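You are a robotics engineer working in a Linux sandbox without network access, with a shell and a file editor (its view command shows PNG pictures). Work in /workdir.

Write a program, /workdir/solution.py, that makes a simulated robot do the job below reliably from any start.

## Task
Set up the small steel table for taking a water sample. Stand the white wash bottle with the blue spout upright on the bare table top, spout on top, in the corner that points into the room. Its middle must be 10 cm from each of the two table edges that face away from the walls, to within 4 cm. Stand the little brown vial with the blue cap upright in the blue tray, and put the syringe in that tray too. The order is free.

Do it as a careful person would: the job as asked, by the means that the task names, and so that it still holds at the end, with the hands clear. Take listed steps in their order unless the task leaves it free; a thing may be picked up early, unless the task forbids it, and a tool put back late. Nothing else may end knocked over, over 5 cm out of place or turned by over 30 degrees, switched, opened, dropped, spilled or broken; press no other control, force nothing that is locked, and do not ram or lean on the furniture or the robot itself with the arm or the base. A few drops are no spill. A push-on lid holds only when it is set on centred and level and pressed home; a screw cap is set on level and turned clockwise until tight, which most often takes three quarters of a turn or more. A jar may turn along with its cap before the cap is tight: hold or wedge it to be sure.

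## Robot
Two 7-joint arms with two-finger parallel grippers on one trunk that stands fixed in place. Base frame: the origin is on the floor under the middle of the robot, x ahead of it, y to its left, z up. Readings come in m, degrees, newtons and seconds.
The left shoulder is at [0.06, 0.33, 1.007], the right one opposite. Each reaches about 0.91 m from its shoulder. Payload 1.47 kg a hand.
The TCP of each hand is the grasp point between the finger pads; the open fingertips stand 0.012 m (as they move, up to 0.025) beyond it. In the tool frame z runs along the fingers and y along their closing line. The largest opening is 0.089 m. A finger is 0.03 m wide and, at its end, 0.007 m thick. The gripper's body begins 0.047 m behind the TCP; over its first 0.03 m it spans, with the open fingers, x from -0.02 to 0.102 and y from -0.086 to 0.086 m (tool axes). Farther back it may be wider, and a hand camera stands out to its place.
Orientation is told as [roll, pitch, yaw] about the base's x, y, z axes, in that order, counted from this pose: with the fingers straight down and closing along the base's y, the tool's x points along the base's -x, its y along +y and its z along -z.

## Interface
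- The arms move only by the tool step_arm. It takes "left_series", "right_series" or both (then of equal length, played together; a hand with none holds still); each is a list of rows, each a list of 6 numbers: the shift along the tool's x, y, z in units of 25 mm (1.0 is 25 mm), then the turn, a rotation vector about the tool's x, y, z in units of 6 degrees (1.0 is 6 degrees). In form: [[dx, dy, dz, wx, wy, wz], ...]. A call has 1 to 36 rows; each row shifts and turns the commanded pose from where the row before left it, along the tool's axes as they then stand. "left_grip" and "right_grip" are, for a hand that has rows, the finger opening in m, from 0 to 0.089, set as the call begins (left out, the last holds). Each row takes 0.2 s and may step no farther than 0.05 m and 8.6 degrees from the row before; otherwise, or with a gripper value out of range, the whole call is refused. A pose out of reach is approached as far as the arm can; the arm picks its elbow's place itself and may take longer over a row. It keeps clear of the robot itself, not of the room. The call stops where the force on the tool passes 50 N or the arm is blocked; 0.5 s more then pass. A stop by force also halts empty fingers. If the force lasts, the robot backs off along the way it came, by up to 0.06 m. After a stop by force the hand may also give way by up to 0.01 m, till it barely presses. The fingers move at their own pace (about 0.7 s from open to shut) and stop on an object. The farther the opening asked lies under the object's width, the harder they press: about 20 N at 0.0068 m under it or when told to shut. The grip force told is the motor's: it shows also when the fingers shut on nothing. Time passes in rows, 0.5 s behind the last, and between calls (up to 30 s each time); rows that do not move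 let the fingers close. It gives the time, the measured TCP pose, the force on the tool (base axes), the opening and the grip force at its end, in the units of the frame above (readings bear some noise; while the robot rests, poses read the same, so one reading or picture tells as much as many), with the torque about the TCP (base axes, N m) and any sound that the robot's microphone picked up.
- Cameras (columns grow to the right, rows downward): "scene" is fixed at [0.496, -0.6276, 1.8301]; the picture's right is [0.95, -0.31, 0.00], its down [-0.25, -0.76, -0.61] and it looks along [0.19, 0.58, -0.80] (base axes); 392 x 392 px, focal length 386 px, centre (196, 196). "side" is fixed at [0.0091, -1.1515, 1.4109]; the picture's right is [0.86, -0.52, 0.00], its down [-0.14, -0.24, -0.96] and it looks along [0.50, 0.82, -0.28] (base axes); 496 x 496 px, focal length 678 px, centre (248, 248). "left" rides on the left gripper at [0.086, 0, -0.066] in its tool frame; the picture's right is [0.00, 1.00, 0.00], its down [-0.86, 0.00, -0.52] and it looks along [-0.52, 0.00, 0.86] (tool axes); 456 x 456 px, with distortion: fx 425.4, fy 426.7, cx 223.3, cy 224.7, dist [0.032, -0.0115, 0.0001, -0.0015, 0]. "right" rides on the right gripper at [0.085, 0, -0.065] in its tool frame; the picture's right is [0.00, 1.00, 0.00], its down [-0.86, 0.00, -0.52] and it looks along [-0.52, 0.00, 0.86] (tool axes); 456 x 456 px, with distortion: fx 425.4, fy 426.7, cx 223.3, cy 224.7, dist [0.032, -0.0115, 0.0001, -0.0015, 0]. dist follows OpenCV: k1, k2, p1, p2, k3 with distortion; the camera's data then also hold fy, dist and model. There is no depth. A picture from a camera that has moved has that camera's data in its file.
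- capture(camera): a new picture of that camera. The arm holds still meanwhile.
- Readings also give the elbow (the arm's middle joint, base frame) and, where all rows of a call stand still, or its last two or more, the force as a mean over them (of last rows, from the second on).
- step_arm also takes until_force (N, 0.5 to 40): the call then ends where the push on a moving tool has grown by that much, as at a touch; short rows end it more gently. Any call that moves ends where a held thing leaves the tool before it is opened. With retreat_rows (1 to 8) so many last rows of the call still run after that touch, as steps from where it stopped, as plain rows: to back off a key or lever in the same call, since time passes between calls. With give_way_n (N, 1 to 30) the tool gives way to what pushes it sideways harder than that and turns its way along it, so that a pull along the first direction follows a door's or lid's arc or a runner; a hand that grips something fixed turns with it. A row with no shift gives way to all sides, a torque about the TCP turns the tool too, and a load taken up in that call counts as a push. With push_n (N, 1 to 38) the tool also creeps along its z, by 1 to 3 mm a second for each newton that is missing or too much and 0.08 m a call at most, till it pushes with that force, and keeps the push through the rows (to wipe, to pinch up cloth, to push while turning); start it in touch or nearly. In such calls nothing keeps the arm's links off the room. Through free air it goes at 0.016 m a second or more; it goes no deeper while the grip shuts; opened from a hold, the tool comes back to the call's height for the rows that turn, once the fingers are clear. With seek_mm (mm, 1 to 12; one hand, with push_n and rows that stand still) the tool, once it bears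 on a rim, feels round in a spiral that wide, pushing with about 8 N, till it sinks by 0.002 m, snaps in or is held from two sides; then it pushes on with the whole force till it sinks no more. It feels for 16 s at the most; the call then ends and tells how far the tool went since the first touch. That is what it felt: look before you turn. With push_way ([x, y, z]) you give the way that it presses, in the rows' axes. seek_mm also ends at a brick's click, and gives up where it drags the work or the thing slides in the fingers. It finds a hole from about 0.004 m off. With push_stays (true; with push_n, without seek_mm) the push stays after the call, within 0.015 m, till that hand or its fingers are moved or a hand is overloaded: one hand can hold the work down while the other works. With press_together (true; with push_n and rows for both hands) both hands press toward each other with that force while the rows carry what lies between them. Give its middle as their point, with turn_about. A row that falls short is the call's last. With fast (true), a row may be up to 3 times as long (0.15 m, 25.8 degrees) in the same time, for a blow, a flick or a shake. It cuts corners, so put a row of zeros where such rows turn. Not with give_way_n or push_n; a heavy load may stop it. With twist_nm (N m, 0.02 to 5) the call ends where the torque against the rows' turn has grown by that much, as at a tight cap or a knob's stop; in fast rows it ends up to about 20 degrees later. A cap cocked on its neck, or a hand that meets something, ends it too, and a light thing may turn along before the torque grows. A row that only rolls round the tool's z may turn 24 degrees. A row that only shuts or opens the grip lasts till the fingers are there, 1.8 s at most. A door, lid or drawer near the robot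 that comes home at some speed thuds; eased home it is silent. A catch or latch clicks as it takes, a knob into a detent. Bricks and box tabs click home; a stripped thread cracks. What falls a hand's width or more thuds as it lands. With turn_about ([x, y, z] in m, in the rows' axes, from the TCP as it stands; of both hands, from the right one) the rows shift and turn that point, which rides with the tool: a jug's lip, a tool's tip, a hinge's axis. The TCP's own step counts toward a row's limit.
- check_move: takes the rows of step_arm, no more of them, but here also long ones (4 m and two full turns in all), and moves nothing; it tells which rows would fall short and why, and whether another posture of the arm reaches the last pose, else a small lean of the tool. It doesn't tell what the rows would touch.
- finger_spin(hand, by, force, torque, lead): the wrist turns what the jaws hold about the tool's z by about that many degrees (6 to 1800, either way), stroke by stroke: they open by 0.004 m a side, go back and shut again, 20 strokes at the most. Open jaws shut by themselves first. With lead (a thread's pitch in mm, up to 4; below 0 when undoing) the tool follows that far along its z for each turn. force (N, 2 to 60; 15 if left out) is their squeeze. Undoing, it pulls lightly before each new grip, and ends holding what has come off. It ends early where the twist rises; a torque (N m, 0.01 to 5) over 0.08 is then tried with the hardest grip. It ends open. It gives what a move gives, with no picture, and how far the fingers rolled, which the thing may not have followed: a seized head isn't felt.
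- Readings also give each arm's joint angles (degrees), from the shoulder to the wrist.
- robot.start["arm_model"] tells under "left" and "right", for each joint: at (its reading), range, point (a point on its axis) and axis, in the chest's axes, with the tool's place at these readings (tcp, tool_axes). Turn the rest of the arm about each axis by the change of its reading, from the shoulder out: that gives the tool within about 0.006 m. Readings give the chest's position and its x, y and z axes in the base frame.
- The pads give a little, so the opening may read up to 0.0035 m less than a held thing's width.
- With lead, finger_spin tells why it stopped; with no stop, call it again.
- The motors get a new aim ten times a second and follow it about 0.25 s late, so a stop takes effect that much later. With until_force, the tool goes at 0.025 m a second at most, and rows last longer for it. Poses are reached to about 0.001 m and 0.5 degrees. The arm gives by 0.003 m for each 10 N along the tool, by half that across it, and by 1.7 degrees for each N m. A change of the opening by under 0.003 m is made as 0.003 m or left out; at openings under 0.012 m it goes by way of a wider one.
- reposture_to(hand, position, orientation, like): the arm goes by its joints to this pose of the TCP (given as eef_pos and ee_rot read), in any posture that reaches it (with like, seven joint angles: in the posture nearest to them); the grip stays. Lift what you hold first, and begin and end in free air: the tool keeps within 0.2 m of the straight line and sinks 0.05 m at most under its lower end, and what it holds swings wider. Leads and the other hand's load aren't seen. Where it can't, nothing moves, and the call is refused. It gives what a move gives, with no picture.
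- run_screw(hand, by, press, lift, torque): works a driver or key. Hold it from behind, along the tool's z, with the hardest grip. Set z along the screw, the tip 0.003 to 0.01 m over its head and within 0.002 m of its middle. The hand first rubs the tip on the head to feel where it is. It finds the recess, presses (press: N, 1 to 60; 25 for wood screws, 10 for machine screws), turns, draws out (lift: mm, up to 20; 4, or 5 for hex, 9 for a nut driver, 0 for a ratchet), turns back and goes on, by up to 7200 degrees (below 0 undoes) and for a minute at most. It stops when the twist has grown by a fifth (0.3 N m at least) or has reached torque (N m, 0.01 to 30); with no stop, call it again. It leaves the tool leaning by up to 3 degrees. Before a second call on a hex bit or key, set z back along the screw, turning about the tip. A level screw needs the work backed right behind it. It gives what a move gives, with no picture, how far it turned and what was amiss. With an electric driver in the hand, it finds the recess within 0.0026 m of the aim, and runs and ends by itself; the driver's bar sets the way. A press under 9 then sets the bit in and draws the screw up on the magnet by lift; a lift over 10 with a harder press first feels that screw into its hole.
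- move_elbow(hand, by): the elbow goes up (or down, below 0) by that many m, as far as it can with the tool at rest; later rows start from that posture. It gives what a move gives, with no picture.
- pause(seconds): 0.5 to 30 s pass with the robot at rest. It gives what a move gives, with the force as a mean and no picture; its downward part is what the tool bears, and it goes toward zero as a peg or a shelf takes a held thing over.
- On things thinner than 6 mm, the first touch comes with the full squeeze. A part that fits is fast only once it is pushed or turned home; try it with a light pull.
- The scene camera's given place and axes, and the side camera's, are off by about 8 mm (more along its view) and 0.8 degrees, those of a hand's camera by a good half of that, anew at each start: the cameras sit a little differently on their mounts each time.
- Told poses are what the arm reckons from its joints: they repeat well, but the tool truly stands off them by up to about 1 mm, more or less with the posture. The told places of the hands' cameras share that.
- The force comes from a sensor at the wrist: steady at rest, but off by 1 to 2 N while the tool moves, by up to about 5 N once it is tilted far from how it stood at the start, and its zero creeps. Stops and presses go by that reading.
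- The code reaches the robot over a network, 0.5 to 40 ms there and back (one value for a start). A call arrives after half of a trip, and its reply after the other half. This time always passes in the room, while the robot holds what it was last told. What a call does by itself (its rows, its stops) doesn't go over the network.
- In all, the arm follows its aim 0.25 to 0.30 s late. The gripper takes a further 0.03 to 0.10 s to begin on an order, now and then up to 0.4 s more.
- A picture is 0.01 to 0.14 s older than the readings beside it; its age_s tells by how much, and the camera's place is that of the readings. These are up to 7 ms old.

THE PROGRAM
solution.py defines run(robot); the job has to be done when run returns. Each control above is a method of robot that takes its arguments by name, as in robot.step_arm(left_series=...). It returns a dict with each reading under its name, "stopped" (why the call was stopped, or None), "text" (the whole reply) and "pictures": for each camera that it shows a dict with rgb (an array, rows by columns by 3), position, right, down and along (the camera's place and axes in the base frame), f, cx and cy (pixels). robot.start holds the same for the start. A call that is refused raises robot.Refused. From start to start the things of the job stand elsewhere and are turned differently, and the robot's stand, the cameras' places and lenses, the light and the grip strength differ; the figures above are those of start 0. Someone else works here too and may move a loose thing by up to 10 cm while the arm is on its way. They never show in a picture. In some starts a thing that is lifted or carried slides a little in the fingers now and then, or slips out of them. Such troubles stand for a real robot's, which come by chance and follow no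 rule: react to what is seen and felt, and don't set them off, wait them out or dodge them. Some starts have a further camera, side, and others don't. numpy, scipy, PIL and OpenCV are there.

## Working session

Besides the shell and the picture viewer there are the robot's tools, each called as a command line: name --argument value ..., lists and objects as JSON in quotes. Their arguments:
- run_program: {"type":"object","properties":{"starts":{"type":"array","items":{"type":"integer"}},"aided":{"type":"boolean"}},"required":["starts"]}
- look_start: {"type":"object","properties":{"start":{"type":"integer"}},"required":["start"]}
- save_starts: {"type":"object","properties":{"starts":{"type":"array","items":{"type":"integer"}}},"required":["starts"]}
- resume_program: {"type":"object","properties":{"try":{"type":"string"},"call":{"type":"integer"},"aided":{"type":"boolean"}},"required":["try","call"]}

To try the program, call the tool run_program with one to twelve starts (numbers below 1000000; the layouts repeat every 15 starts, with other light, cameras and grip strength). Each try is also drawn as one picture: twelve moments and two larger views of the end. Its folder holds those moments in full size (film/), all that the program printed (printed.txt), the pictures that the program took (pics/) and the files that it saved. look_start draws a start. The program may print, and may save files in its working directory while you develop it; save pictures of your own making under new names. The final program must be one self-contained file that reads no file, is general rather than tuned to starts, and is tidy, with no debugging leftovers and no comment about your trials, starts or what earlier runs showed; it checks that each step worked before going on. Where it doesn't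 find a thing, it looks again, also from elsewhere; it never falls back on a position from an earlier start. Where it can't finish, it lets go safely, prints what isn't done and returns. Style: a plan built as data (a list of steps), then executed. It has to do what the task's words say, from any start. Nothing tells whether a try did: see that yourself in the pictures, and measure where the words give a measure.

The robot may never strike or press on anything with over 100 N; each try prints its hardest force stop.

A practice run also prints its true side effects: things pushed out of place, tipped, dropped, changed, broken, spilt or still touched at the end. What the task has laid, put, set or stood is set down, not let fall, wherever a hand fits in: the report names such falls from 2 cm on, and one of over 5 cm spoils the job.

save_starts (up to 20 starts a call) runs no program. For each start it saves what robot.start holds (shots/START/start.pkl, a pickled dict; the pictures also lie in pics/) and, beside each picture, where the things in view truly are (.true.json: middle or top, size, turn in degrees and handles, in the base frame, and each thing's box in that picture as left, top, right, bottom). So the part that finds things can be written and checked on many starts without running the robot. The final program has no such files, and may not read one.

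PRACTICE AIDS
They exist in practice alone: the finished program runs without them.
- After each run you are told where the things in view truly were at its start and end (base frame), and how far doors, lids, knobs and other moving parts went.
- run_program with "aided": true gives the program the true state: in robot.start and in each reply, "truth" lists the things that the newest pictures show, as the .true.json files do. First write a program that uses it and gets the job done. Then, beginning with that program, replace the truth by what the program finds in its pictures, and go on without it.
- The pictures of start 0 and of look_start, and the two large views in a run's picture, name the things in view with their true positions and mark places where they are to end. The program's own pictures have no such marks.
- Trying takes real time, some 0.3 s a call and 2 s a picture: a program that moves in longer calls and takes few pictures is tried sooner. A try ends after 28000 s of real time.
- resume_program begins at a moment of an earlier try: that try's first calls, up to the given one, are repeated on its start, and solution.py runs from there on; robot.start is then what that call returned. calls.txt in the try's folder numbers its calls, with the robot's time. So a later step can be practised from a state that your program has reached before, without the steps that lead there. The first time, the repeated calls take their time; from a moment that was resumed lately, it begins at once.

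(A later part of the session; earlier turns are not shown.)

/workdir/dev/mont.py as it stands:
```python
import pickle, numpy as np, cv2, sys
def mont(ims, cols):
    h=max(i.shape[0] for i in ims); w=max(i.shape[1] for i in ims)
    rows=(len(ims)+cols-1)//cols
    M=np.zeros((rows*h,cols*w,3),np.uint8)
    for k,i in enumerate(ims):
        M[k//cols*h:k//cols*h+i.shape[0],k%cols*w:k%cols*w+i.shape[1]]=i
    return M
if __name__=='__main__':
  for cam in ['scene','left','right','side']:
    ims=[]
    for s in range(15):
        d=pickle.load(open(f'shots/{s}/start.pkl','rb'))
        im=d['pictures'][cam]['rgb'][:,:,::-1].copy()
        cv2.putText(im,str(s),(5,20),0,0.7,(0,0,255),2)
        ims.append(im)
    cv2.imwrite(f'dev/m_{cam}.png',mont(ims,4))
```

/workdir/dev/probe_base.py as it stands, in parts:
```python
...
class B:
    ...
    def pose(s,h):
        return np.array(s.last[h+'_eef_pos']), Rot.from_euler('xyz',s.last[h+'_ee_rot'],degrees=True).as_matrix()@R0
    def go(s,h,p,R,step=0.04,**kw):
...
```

```bash
cd /workdir; head -8 runs/004_start0/printed.txt | cut -c1-260
python3 - <<'E'
import pickle,cv2,sys
sys.path.insert(0,'dev')
from mont import mont
L=pickle.load(open('runs/004_start0/log.pkl','rb'))
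ims=[]
for i,r in enumerate(L):
    for c,p in r['pictures'].items():
        im=p['rgb'][:,:,::-1].copy(); cv2.putText(im,f"{i} {r['tag']}",(5,20),0,0.6,(0,0,255),2)
        ims.append(im)
cv2.imwrite('dev/a.png',mont(ims,4))
E
```

```text
right n 12 t 3.0 err [0.0002 0.0001 0.0001] 0.25 None [35.9, -26.1, -17.6, 91.7, -8.5, 113.2, -73.2] [0.4, 0.4, -0.4] 0.0887 0.1
right n 11 t 5.7 err [-0.0004 -0.0006 -0.0001] 0.3 None [15.3, -34.0, -6.6, 106.3, -3.2, 87.5, -1.3] [-0.1, -0.8, -0.3] 0.0887 0.1
left n 12 t 8.7 err [ 0.0001 -0.0003 -0.0011] 0.22 None [25.7, -23.2, 6.9, 91.3, 3.1, 111.7, -56.7] [0.1, 0.1, 0.3] 0.0887 0.0
left n 10 t 11.2 err [ 0.0002 -0.0002 -0.0001] 0.32 None [8.2, -33.3, 14.5, 104.6, 7.2, 88.0, 2.6] [0.2, 0.3, 0.0] 0.0887 0.1
right n 4 t 13.4 err [ 0.0003 -0.0011  0.001 ] 0.14 None [15.5, 1.4, -1.7, 76.2, 0.1, 102.4, 13.9] [-0.3, -0.1, -0.2] 0.0887 0.1
left n 14 t 16.8 err [-0.0064  0.0033 -0.0039] 7.61 stopped in row 14 (left hand): the arm was blocked (forearm on something outside); the commanded pose is now the measured one [82.8, -57.6, -43.8, 133.2, 77.5, 24.8, -106.8] [0.6, 0.2, 0.2] 0.0887 0.0
right n 12 t 20.6 err [ 0.0005  0.0004 -0.0015] 0.1 None [14.2, 1.5, -0.1, 76.6, -0.1, 102.0, -75.9] [-0.1, -0.2, -0.3] 0.0887 0.0
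grip 0.04 0.0396 0.1 [-0.3, -0.1, -0.1] 21.8
```

View /workdir/dev/a.png

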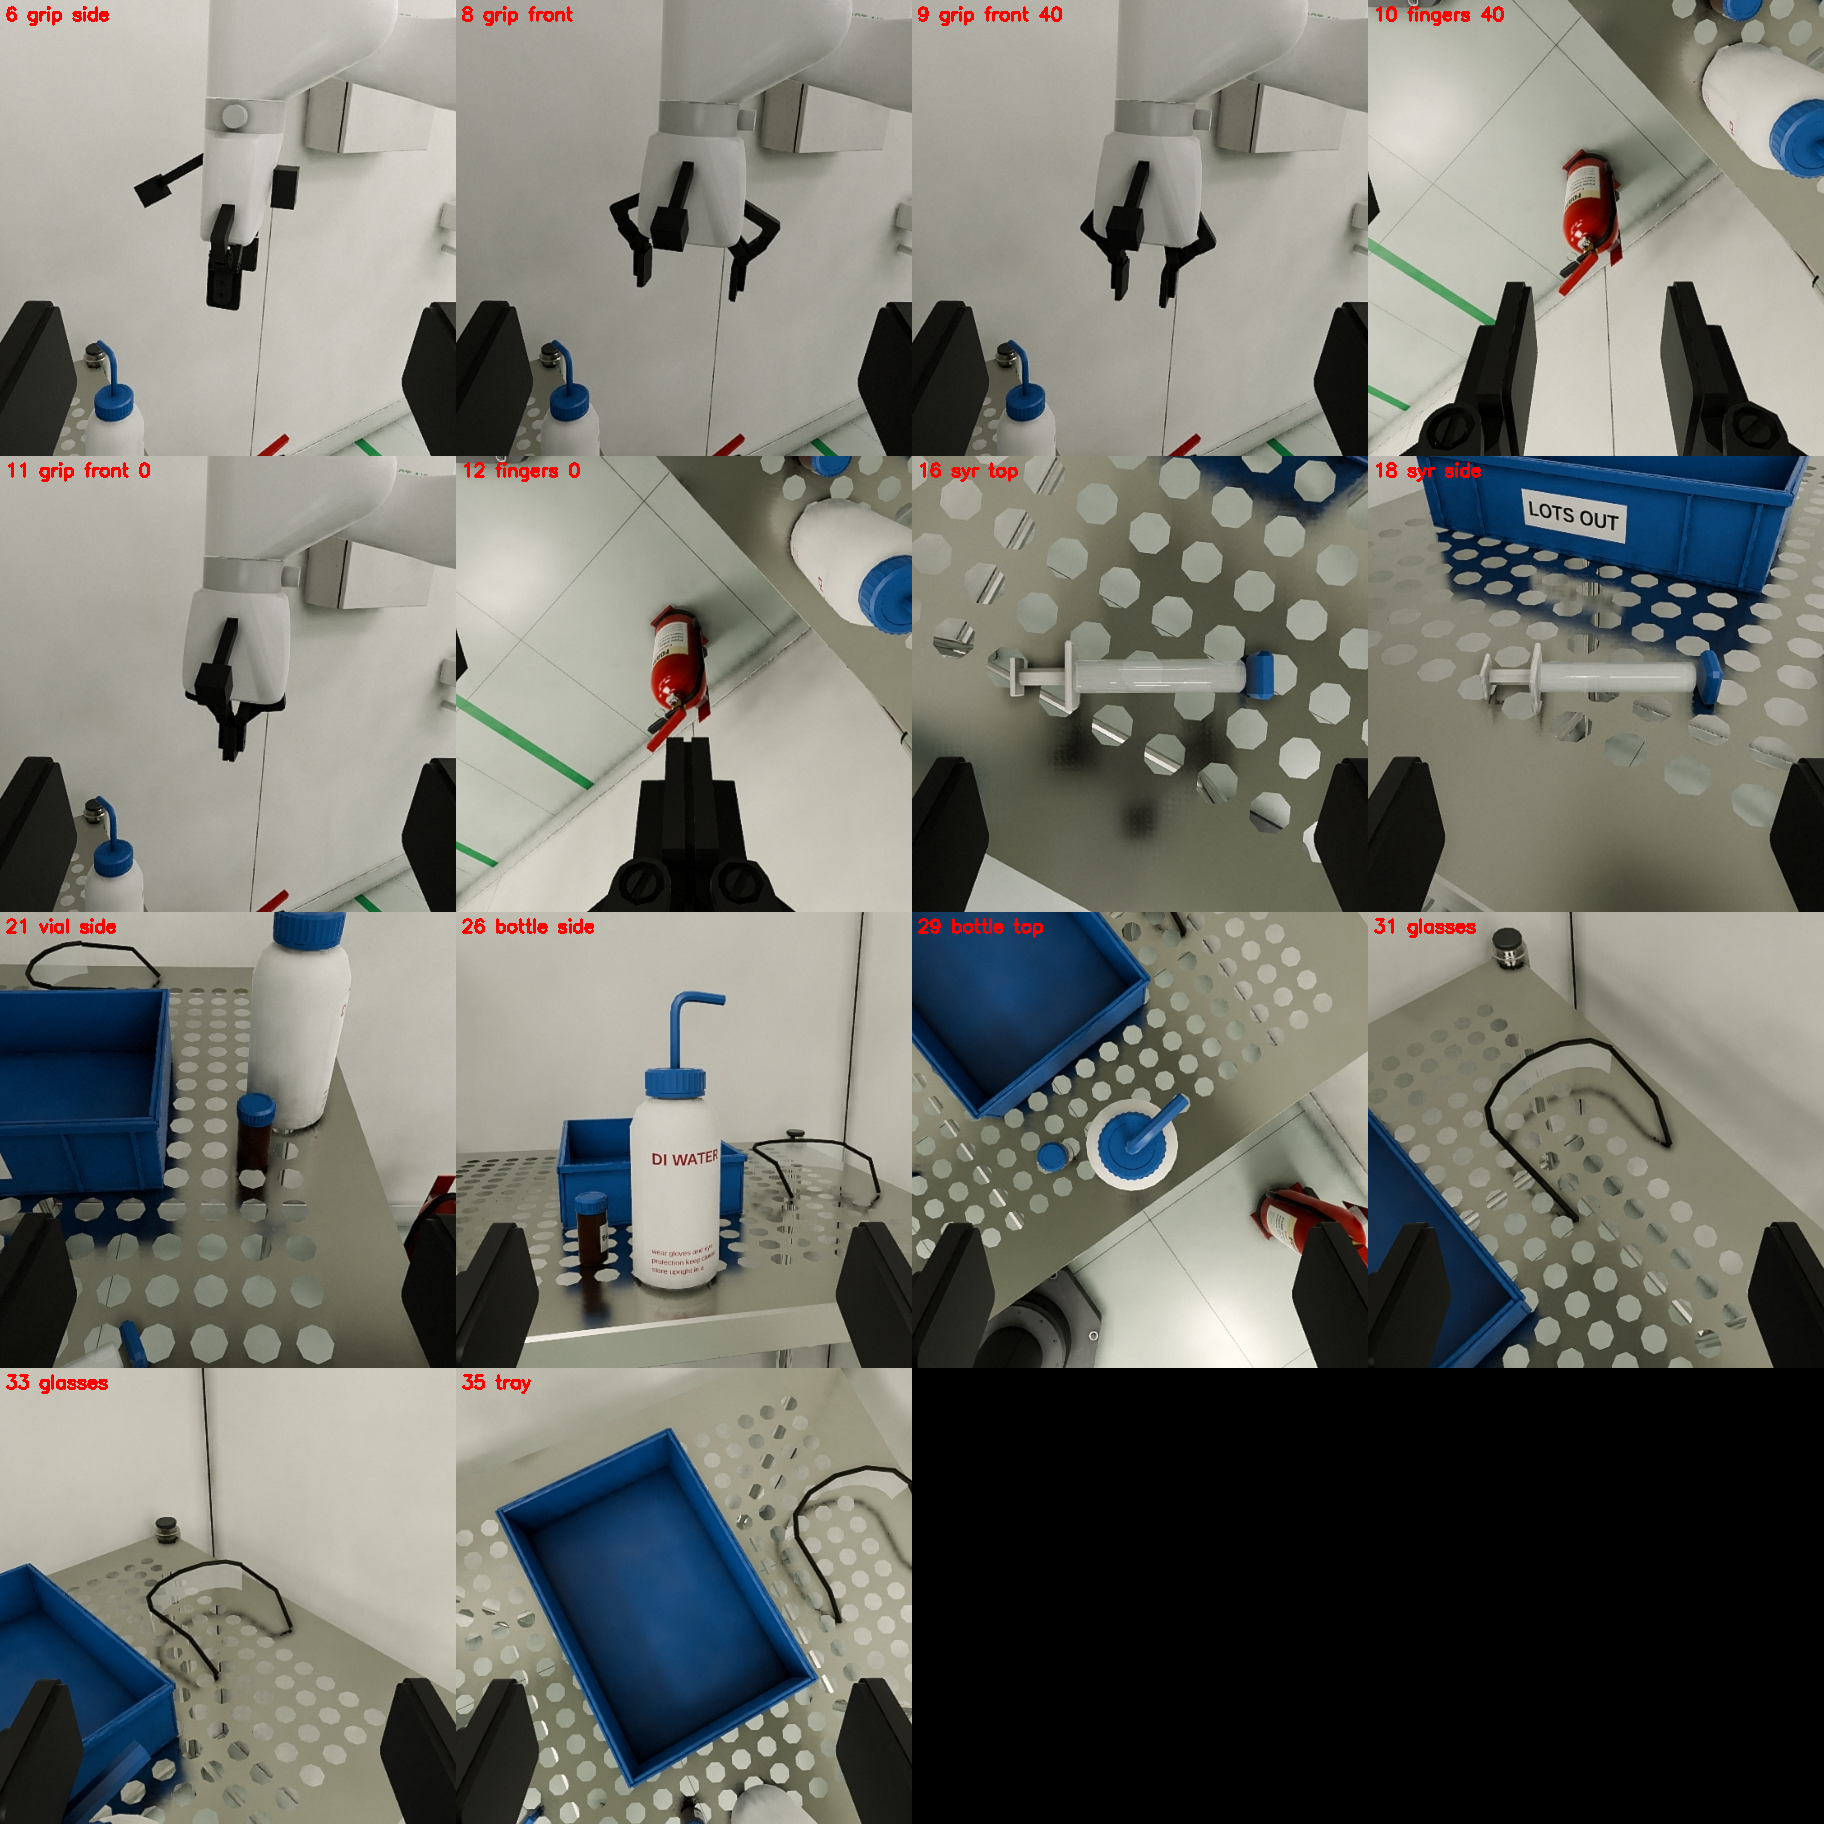

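```bash
cd /workdir; cat > dev/geo.py <<'E'
import numpy as np, cv2, pickle, json, glob
from scipy.spatial.transform import Rotation as Rot
R0=np.diag([-1.,1,-1])
def proj(p,X):
    X=np.asarray(X,float); d=X-p['position']
    z=d@p['along']; x=d@p['right']/z; y=d@p['down']/z
    if 'dist' in p:
        k1,k2,p1,p2,k3=p['dist']; r=x*x+y*y; s=1+k1*r+k2*r*r+k3*r**3
        x,y=x*s+2*p1*x*y+p2*(r+2*x*x), y*s+p1*(r+2*y*y)+2*p2*x*y
    return np.stack([p['f']*x+p['cx'],p.get('fy',p['f'])*y+p['cy']],-1)
def ray(p,uv):
    K=np.array([[p['f'],0,p['cx']],[0,p.get('fy',p['f']),p['cy']],[0,0,1]])
    n=cv2.undistortPoints(np.array(uv,float).reshape(-1,1,2),K,np.array(p.get('dist',np.zeros(5)),float)).reshape(-1,2)
    return n[:,:1]*p['right']+n[:,1:]*p['down']+p['along']
def onz(p,uv,z):
    r=ray(p,uv); return p['position']+r*((z-p['position'][2])/r[:,2:])
def plane(p,o,a,b,ar,br,res,grid=0.01,lab=2):
    A=np.arange(ar[0],ar[1],res); Bb=np.arange(br[1],br[0],-res)
    X=np.array(o)+A[None,:,None]*np.array(a)+Bb[:,None,None]*np.array(b)
    uv=proj(p,X).astype(np.float32)
    im=cv2.remap(p['rgb'][:,:,::-1].copy(),uv[...,0],uv[...,1],cv2.INTER_CUBIC)
    if grid:
        ov=im.copy()
        for k in range(int(np.ceil(ar[0]/grid)),int(ar[1]/grid)+1):
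            x=int(round((k*grid-ar[0])/res)); cv2.line(ov,(x,0),(x,im.shape[0]),(0,0,255) if k%lab==0 else (0,255,255),1)
        for k in range(int(np.ceil(br[0]/grid)),int(br[1]/grid)+1):
            y=int(round((br[1]-k*grid)/res)); cv2.line(ov,(0,y),(im.shape[1],y),(0,0,255) if k%lab==0 else (0,255,255),1)
        im=cv2.addWeighted(im,0.7,ov,0.3,0)
        for k in range(int(np.ceil(ar[0]/grid)),int(ar[1]/grid)+1):
            if k%lab==0: cv2.putText(im,f'{k*grid*100:.0f}',(int((k*grid-ar[0])/res)+1,12),0,0.4,(0,0,255),1)
        for k in range(int(np.ceil(br[0]/grid)),int(br[1]/grid)+1):
            if k%lab==0: cv2.putText(im,f'{k*grid*100:.0f}',(1,int((br[1]-k*grid)/res)-1),0,0.4,(0,0,255),1)
    return im
def tool(st,h): return np.array(st[h+'_eef_pos']), Rot.from_euler('xyz',st[h+'_ee_rot'],degrees=True).as_matrix()@R0
def pic(r): return list(r['pictures'].values())[0]
def truth(s):
    T={}
    for f in glob.glob(f'/workdir/shots/{s}/pics/*.true.json'):
        for t in json.load(open(f))['things']: T[t['name']]=t
    return T
def hcat(ims):
    h=max(i.shape[0] for i in ims)
    return np.hstack([np.pad(i,((0,h-i.shape[0]),(0,4),(0,0))) for i in ims])
E
python3 - <<'E'
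import sys; sys.path.insert(0,'dev')
from geo import *
L=pickle.load(open('runs/004_start0/log.pkl','rb'))
ims=[]
p,R=tool(L[6]['state'],'right'); ims.append(plane(pic(L[6]),p,-R[:,0],-R[:,2],(-0.12,0.16),(-0.04,0.28),0.0005))
p,R=tool(L[8]['state'],'right'); ims.append(plane(pic(L[8]),p,R[:,1],-R[:,2],(-0.11,0.11),(-0.04,0.28),0.0005))
p,R=tool(L[9]['state'],'right'); ims.append(plane(pic(L[9]),p,R[:,1],-R[:,2],(-0.11,0.11),(-0.04,0.28),0.0005))
cv2.imwrite('dev/a.png',hcat(ims))
ims=[]
P=pic(L[26]); W=np.array([0.645,-0.225,0.85]); d=W-P['position']; d[2]=0; d/=np.linalg.norm(d)
ims.append(plane(P,W,[d[1],-d[0],0],[0,0,1],(-0.1,0.07),(-0.02,0.25),0.0004))
a=np.radians(74); 
ims.append(plane(pic(L[16]),[0.575,0.06,0.861],[np.cos(a),np.sin(a),0],[-np.sin(a),np.cos(a),0],(-0.08,0.08),(-0.04,0.04),0.00025))
P=pic(L[21]); W=np.array([0.616,-0.151,0.85]); d=W-P['position']; d[2]=0; d/=np.linalg.norm(d)
v=plane(P,W,[d[1],-d[0],0],[0,0,1],(-0.08,0.08),(-0.01,0.08),0.00025)
ims[1]=np.vstack([ims[1],v])
cv2.imwrite('dev/b.png',hcat(ims))
E
```

```text
(no output)
```

View /workdir/dev/a.png

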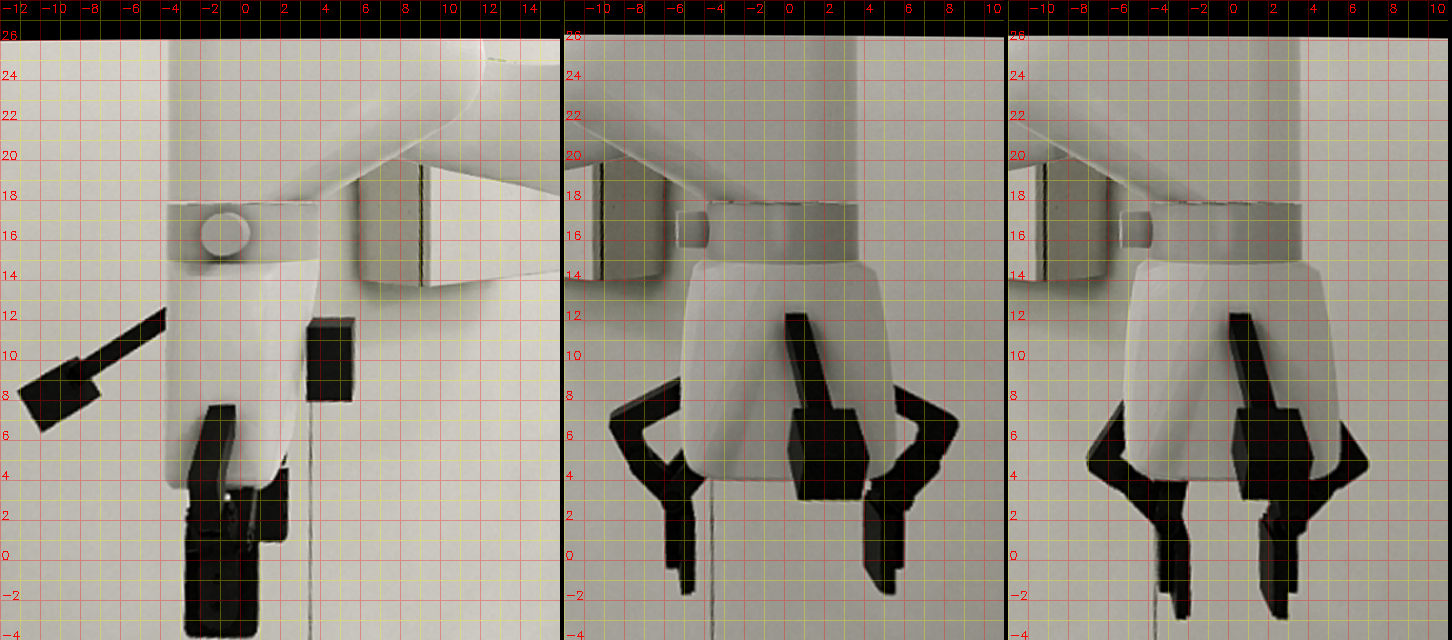

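View /workdir/dev/b.png

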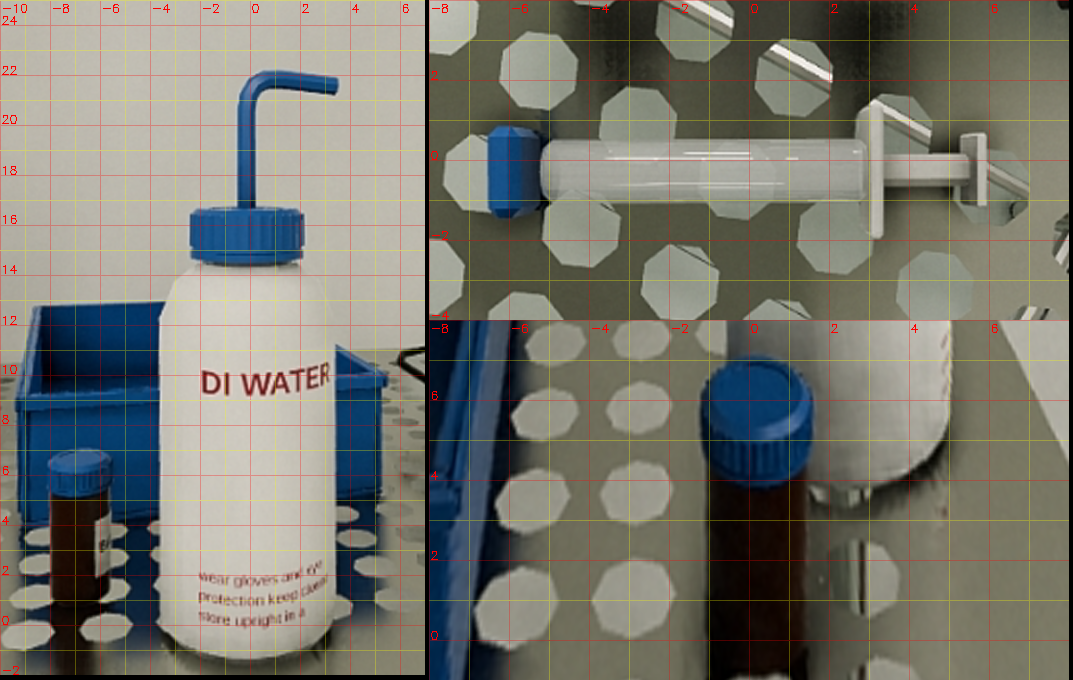

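```bash
cd /workdir; cat >> dev/geo.py <<'E'
TABLES={12:([0.785,0.007,0.85],135.)}
def tframe(s):
    T=truth(s)
    if 'service table' in T: c,y=T['service table']['top'],T['service table']['yaw']
    else: c,y=TABLES[s%15]
    a=np.radians(y+180); u=np.array([np.cos(a),np.sin(a),0]); v=np.array([-np.sin(a),np.cos(a),0])
    return np.array(c),u,v
E
python3 - <<'E'
import sys; sys.path.insert(0,'dev')
from geo import *
acc=[]
for s in range(20):
    d=pickle.load(open(f'shots/{s}/start.pkl','rb')); c,u,v=tframe(s)
    for cam in ['left','right']:
        P=d['pictures'][cam]
        im=plane(P,c,u,v,(-0.42,0.42),(-0.35,0.35),0.001,grid=0).astype(np.float32)
        g=im.mean(2); g[g<45]=np.nan
        acc.append(g)
m=np.nanmedian(np.array(acc),0); m=np.nan_to_num(m)
im=cv2.cvtColor(np.clip((m-80)*2,0,255).astype(np.uint8),cv2.COLOR_GRAY2BGR)
for k in range(-8,9):
    cv2.line(im,(420+k*50,0),(420+k*50,700),(0,0,255),1); cv2.line(im,(0,350+k*50),(840,350+k*50),(0,0,255),1)
    cv2.putText(im,str(k*5),(422+k*50,12),0,0.4,(0,255,255),1); cv2.putText(im,str(-k*5),(2,348+k*50),0,0.4,(0,255,255),1)
c,u,v=tframe(0)
d=pickle.load(open(f'shots/0/start.pkl','rb'))
im2=plane(d['pictures']['scene'],c,u,v,(-0.42,0.42),(-0.35,0.35),0.001,grid=0.05)
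cv2.imwrite('dev/a.png',hcat([im,im2]))
E
```

```text
<stdin>:11: RuntimeWarning: All-NaN slice encountered
```

View /workdir/dev/a.png

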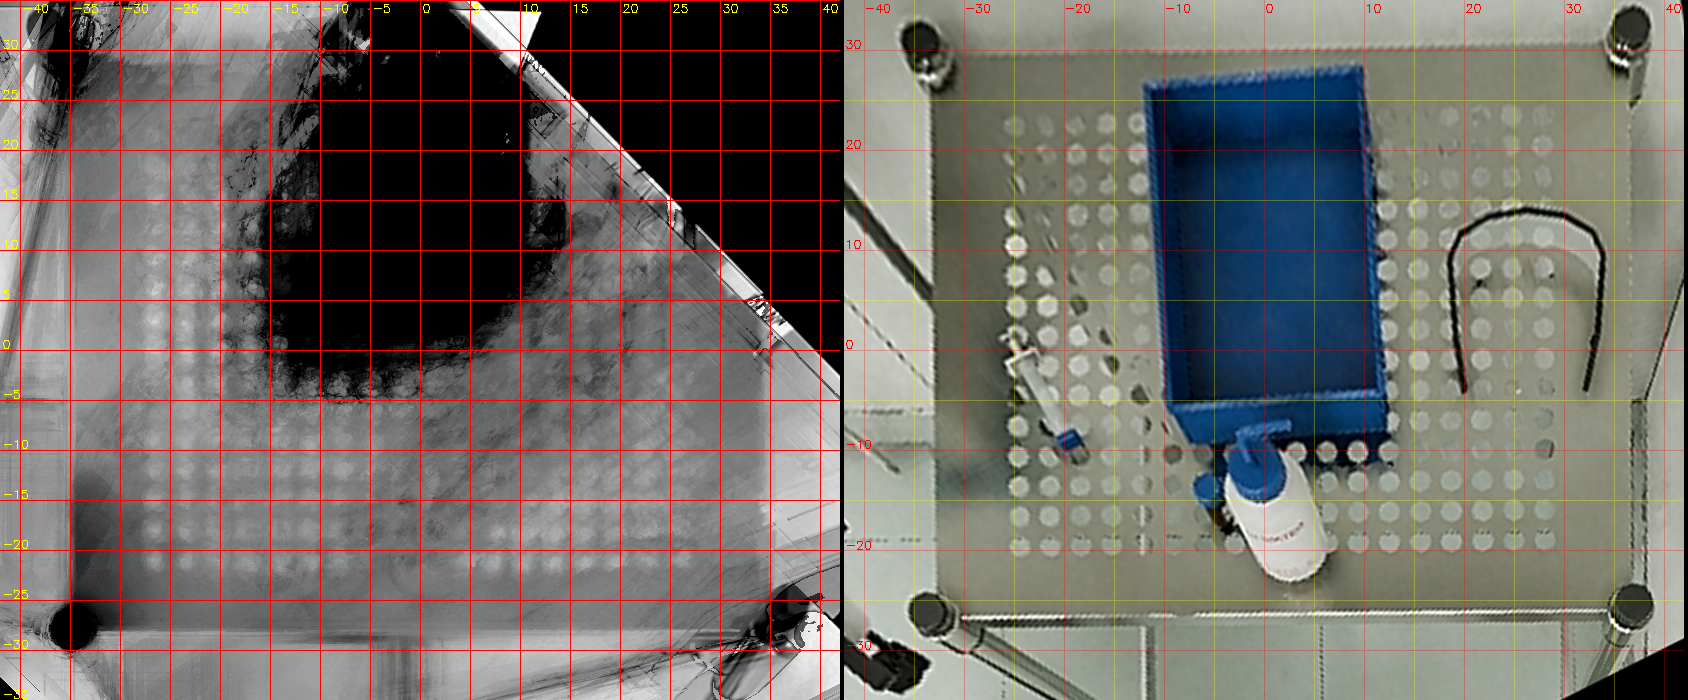

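```bash
cd /workdir; python3 - <<'E'
import sys; sys.path.insert(0,'dev')
from geo import *
L3=pickle.load(open('runs/003_start0/log.pkl','rb'))
L4=pickle.load(open('runs/004_start0/log.pkl','rb'))
c,u,v=tframe(0); o=c*[1,1,0]
P=[pic(r) for r in L3 if r['pictures']]
d=pickle.load(open('shots/2/start.pkl','rb')); c2,u2,v2=tframe(2)
ims=[plane(P[10],o+v*0.08,u,[0,0,1],(-0.9,-0.3),(0.8,1.6),0.002,grid=0.05),
     plane(P[8],o+v*0.08,u,[0,0,1],(-0.9,-0.3),(0.8,1.6),0.002,grid=0.05),
     plane(P[8],o-u*0.47,v,[0,0,1],(-0.05,0.45),(0.8,1.6),0.002,grid=0.05),
     plane(d['pictures']['side'],c2*[1,1,0]+v2*0.08,u2,[0,0,1],(-1.0,-0.3),(0.8,1.6),0.002,grid=0.05)]
d=pickle.load(open('shots/0/start.pkl','rb'))
ims.append(plane(d['pictures']['right'],o,u,v,(-0.3,0.6),(-1.0,0.6),0.004,grid=0.1))
d=pickle.load(open('shots/14/start.pkl','rb')); c2,u2,v2=tframe(14)
ims.append(plane(d['pictures']['right'],c2*[1,1,0],u2,v2,(-0.3,0.6),(-1.0,0.6),0.004,grid=0.1))
cv2.imwrite('dev/a.png',hcat(ims))
d=pickle.load(open('shots/1/start.pkl','rb')); c2,u2,v2=tframe(1)
cv2.imwrite('dev/b.png',hcat([d['pictures']['side']['rgb'][:,:,::-1],pickle.load(open('shots/4/start.pkl','rb'))['pictures']['side']['rgb'][:,:,::-1],pickle.load(open('shots/11/start.pkl','rb'))['pictures']['side']['rgb'][:,:,::-1]]))
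E
cat > dev/iktest.py <<'E'
import sys; sys.path.insert(0,'dev')
from geo import *
st=pickle.load(open('shots/0/start.pkl','rb'))
def fk(h,q):
    m=st['arm_model'][h]; R=np.eye(3); t=np.array(st['chest position']); A=[];P=[]
    for i in range(7):
        a=np.array(m['axis'][i]); a/=np.linalg.norm(a); p=np.array(m['point'][i])
        A.append(R@a); P.append(R@p+t)
        Q=Rot.from_rotvec(a*np.radians(q[i]-m['at'][i])).as_matrix()
        t=t+R@(p-Q@p); R=R@Q
    return R@m['tcp']+t, R@np.array(m['tool_axes']).T, np.array(A),np.array(P)
def track(h,q,p1,R1,k,n=30):
    p0,Ra,_,_=fk(h,q); rv=Rot.from_matrix(Ra.T@R1).as_rotvec(); q=np.array(q,float)
    for i in range(1,n+1):
        p=p0+(p1-p0)*i/n; R=Ra@Rot.from_rotvec(rv*i/n).as_matrix()
        for it in range(3):
            pp,RR,A,P=fk(h,q); J=np.vstack([np.cross(A,pp-P).T,A.T])
            e=np.r_[p-pp,Rot.from_matrix(R@RR.T).as_rotvec()]
            q+=np.degrees(J.T@np.linalg.solve(J@J.T+1e-5*np.eye(6),e))
    return q
for run in ['003','004']:
    L=[r for r in pickle.load(open(f'runs/{run}_start0/log.pkl','rb')) if 'time' in r]
    prev=st
    for r in L:
        for h in ['left','right']:
            q0=np.array(prev[h+'_joint angles']); q1=np.array(r[h+'_joint angles'])
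            if abs(q1-q0).max()>3:
                p,R=tool(r,h); q=track(h,q0,p,R,0)
                print(h[0],q1,np.round(q-q1).astype(int), np.round(np.linalg.norm(fk(h,q1)[0]-p),4))
        prev=r
for h in ['left','right']:
    p,R,A,P=fk(h,np.zeros(7)); print(p.round(3),R.round(2).tolist(),A.round(2).tolist(),P.round(3).tolist())
E
python3 dev/iktest.py
```

```text
r [ 35.9 -25.9 -17.6  91.6  -8.5 113.3 -73.2] [ 1  0 -1  0  0  0  0] 0.0004
r [ 18.3 -26.  -10.  100.8  -3.6  84.5  -1.8] [-1  0  0  0  0  0  0] 0.0005
r [20.  -6.7 -4.9 91.9 -4.  60.1  5.8] [ 1  0 -1  0  0  0  0] 0.0008
r [ 28.9 -10.4   6.8  95.9  -2.8  59.7   6.3] [ 1  0 -1  0  0  0  0] 0.0005
r [ 41.1 -84.2 -22.1 160.2   4.1  13.8 -25.9] [ 0  0  0  0  2  0 -1] 0.0004
r [ 62.3 -96.1 -39.3 158.    3.1  17.7 -42.4] [0 0 0 0 0 0 0] 0.0005
r [ 35.9 -26.1 -17.6  91.7  -8.5 113.2 -73.2] [ 1  0 -1  0  0  0  0] 0.0003
r [ 15.3 -34.   -6.6 106.3  -3.2  87.5  -1.3] [-1  0  0  0  0  0  0] 0.0001
l [ 25.7 -23.2   6.9  91.3   3.1 111.7 -56.7] [0 0 0 0 0 0 0] 0.0003
l [  8.2 -33.3  14.5 104.6   7.2  88.    2.6] [0 0 0 0 0 0 0] 0.0005
r [ 1.550e+01  1.400e+00 -1.700e+00  7.620e+01  1.000e-01  1.024e+02
  1.390e+01] [ 1  0 -1  0  0  0  0] 0.0002
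l [  82.8  -57.6  -43.8  133.2   77.5   24.8 -106.8] [-1  1  0  0  1  1  0] 0.0012
r [ 1.42e+01  1.50e+00 -1.00e-01  7.66e+01 -1.00e-01  1.02e+02 -7.59e+01] [ 1  0 -1  0  0  0  0] 0.0009
l [ 10.7 -37.3  12.6 116.1  12.6  65.7  -8.3] [0 0 0 0 0 0 0] 0.0009
r [ -6.7 -42.2   0.9 116.7   3.6  75.8  -5.9] [0 0 0 0 0 0 0] 0.0006
l [ -6.3  -2.1  35.3 132.1 -16.   19.9  26.8] [-1  0  1  0  0  0  0] 0.0009
l [-63.6 -73.2 110.4 163.3  15.3 -60.6  70.1] [  49   66  -54   -5 -165  115  102] 0.0003
l [ -77.6   44.1  153.3  126.1  110.5  -59.4 -116. ] [  56  -83 -133   -2 -235   12  245] 0.0006
l [-39.4  47.6  84.5 150.9   8.5 -57.5 -51.2] [ 0  2  1  0  1  0 -2] 0.0003
l [ -86.9   40.4  157.   124.7  116.6  -53.7 -119.8] [0 0 0 0 0 0 0] 0.0006
l [ -70.3   24.9  137.3   84.2  142.   -90.4 -142.1] [0 0 0 0 0 0 0] 0.0005
r [ 25.3 -76.2 -35.8 170.1  16.8   6.9 -52.4] [0 0 0 0 0 0 0] 0.0006
r [  36.8 -111.4 -118.9  165.9   -2.1   11.9 -117.6] [ 0  0  0  0  1  0 -1] 0.0005
r [ 15.5 -58.7 -20.  139.4  12.1  43.1 -33.6] [ 1  0 -1  0 -1  0  1] 0.0005
r [ 9.3 -6.5  0.9 98.7 -0.5 56.7  0.3] [0 0 0 0 0 0 0] 0.0003
r [  6.6  15.   -1.4 105.2   1.4   0.   -0.9] [ 0  0  0  0 -1  0  1] 0.0007
r [  4.3   3.2   1.2 148.9   0.6 -59.1   1.6] [0 0 0 0 0 0 0] 0.001
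r [-20.4  28.5  59.5  69.3 -36.5  53.6  16.5] [0 0 0 0 0 0 0] 0.0009
[-0.041  0.33   1.889] [[-1.0, -0.0, -0.0], [0.0, -1.0, -0.0], [-0.0, -0.0, 1.0]] [[0.0, 0.0, -1.0], [0.0, 1.0, 0.0], [-0.0, 0.0, -1.0], [0.0, 1.0, -0.0], [0.0, 0.0, -1.0], [-0.0, 1.0, 0.0], [0.0, 0.0, -1.0]] [[0.06, 0.33, 1.007], [0.06, 0.33, 1.007], [0.06, 0.33, 1.3], [0.113, 0.33, 1.3], [0.035, 0.33, 1.643], [0.035, 0.33, 1.643], [-0.041, 0.33, 1.74]]
[-0.041 -0.33   1.889] [[-1.0, 0.0, -0.0], [-0.0, -1.0, -0.0], [-0.0, -0.0, 1.0]] [[0.0, 0.0, 1.0], [-0.0, 1.0, 0.0], [-0.0, 0.0, 1.0], [-0.0, 1.0, 0.0], [-0.0, -0.0, 1.0], [-0.0, 1.0, 0.0], [-0.0, -0.0, 1.0]] [[0.06, -0.33, 1.007], [0.06, -0.33, 1.007], [0.06, -0.33, 1.3], [0.112, -0.33, 1.3], [0.035, -0.33, 1.643], [0.035, -0.33, 1.643], [-0.041, -0.33, 1.74]]
```

View /workdir/dev/a.png

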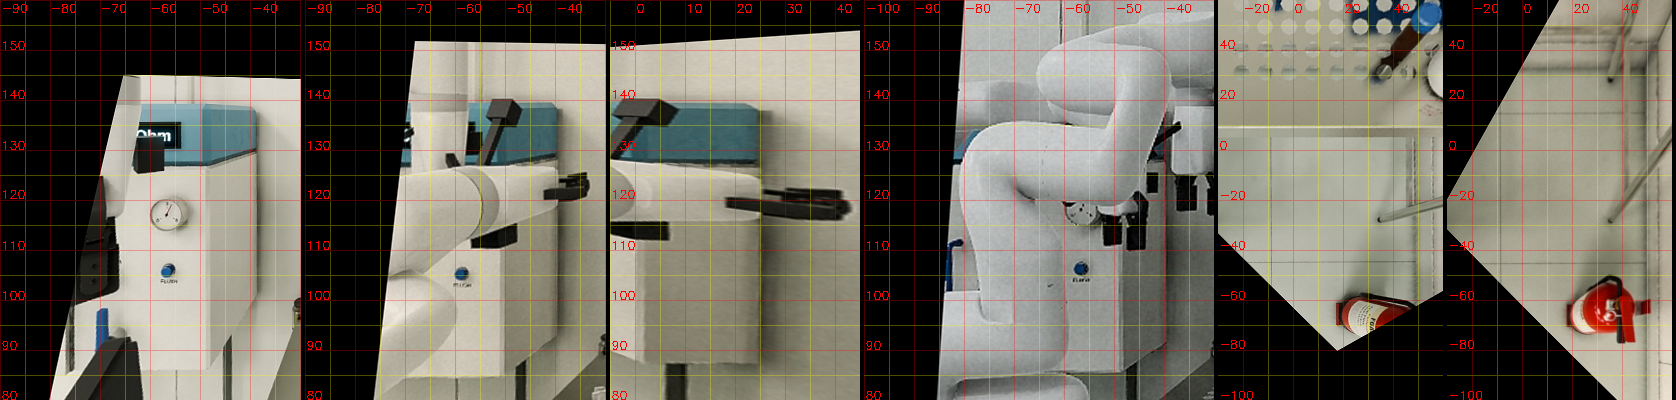

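View /workdir/dev/b.png

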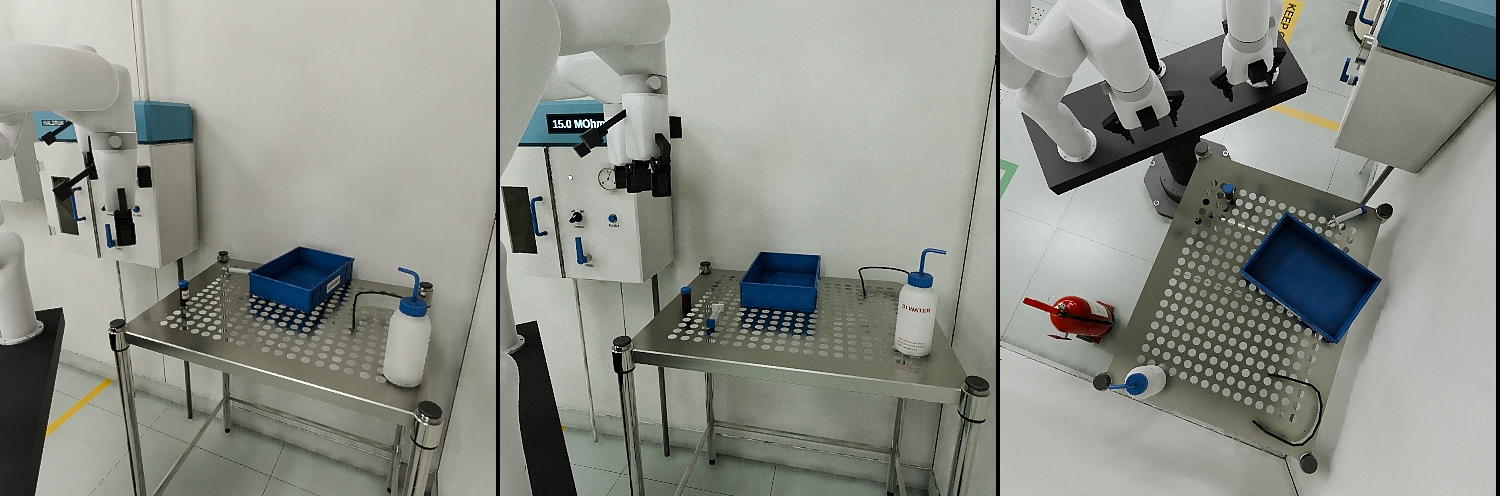

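```bash
cd /workdir; cat > dev/armcheck.py <<'E'
import sys; sys.path.insert(0,'dev')
from geo import *
L3=pickle.load(open('runs/003_start0/log.pkl','rb'))
L4=pickle.load(open('runs/004_start0/log.pkl','rb'))
c,u,v=tframe(0)
def tt(X): X=np.asarray(X)-c*[1,1,0]; return np.round([X@u,X@v,X[2]],3)
def tri(obs):
    A=np.zeros((3,3));b=np.zeros(3)
    for P,uv in obs:
        r=ray(P,[uv])[0]; r/=np.linalg.norm(r); M=np.eye(3)-np.outer(r,r); A+=M;b+=M@P['position']
    return np.linalg.solve(A,b)
# wall corner line: planes
rows=[];rhs=[]
for P,uv in [(pic(L4[31]),(1574-1368,1000-912)),(pic(L4[33]),(212,180)),(pic(L4[26]),(856-456,1100-912))]:
    r=ray(P,[uv])[0]; n=np.array([-r[1],r[0]]); n/=np.linalg.norm(n); rows.append(n); rhs.append(n@P['position'][:2])
X=[]
for s,uv in [(1,(488,300)),(4,(488,200))]:
    P=pickle.load(open(f'shots/{s}/start.pkl','rb'))['pictures']['side']; c2,u2,v2=tframe(s)
    r=ray(P,[uv])[0]; n=np.array([-r[1],r[0]]); n/=np.linalg.norm(n); rows.append(n); rhs.append(n@(P['position']-c2+c)[:2])
x=np.linalg.lstsq(np.array(rows),np.array(rhs),rcond=None); print('corner',tt([*x[0],0]),np.array(rows)@x[0]-rhs)
st=pickle.load(open('shots/0/start.pkl','rb'))
print('post',tt(tri([(st['pictures']['left'],(153,94)),(st['pictures']['right'],(415,77))])))
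def fk(h,q,st):
    m=st['arm_model'][h]; R=np.eye(3); t=np.array(st['chest position']); A=[];P=[]
    for i in range(7):
        a=np.array(m['axis'][i]); a/=np.linalg.norm(a); p=np.array(m['point'][i])
        A.append(R@a); P.append(R@p+t)
        Q=Rot.from_rotvec(a*np.radians(q[i]-m['at'][i])).as_matrix()
        t=t+R@(p-Q@p); R=R@Q
    return R@m['tcp']+t, R@np.array(m['tool_axes']).T, np.array(A),np.array(P)
def spheres(h,q,st):
    p,R,A,P=fk(h,q,st); S=[]
    for t in np.linspace(0,1,5): S.append((P[1]+(P[2]-P[1])*t,0.055))
    for s in (-1,1):
        S+= [(P[1]+s*0.05*A[1],0.055),(P[3]+s*0.05*A[3],0.05),(P[5]+s*0.035*A[5],0.045)]
    ax=A[4]*np.sign(A[4]@(P[5]-P[3]))
    for t in np.linspace(0.0,0.3,7): S.append((P[5]-ax*t,0.045))
    for t in (0.16,0.2,0.24,0.27): S.append((p-R[:,2]*t,0.04))
    return S
def draw(P,state,st,k=1.5):
    im=cv2.resize(P['rgb'][:,:,::-1].copy(),None,fx=k,fy=k); im=cv2.convertScaleAbs(im,alpha=1.6,beta=-110)
    for h in ('left','right'):
        for X,r in spheres(h,state[h+'_joint angles'],st):
            z=(X-P['position'])@P['along']
            if z>0.1: cv2.circle(im,tuple(int(x*k) for x in proj(P,X)),int(k*P['f']*r/z),(0,0,255) if h=='right' else (0,160,0),1)
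    return im
ims=[]
for s,cam in [(9,'scene'),(8,'scene'),(14,'scene'),(11,'side')]:
    d=pickle.load(open(f'shots/{s}/start.pkl','rb')); ims.append(draw(d['pictures'][cam],d,d,1.1 if cam=='scene' else 0.9))
cv2.imwrite('dev/a.png',hcat(ims))
S=spheres('left',[82.8,-57.6,-43.8,133.2,77.5,24.8,-106.8],st); print([ (tt(X).tolist(),r) for X,r in S if tt(X)[1]>-0.05])
E
python3 dev/armcheck.py
```

```text
corner [0.539 0.385 0.   ] [-0.00372933 -0.0035363   0.00582634 -0.00670678  0.00789818]
post [-0.348 -0.273  0.847]
[([-0.941, -0.026, 1.167], 0.05), ([-0.757, -0.045, 1.274], 0.045), ([-0.807, -0.039, 1.27], 0.045), ([-0.856, -0.032, 1.266], 0.045), ([-0.905, -0.026, 1.262], 0.045), ([-0.495, -0.049, 1.281], 0.04), ([-0.528, -0.029, 1.271], 0.04), ([-0.561, -0.009, 1.262], 0.04), ([-0.587, 0.006, 1.255], 0.04)]
```

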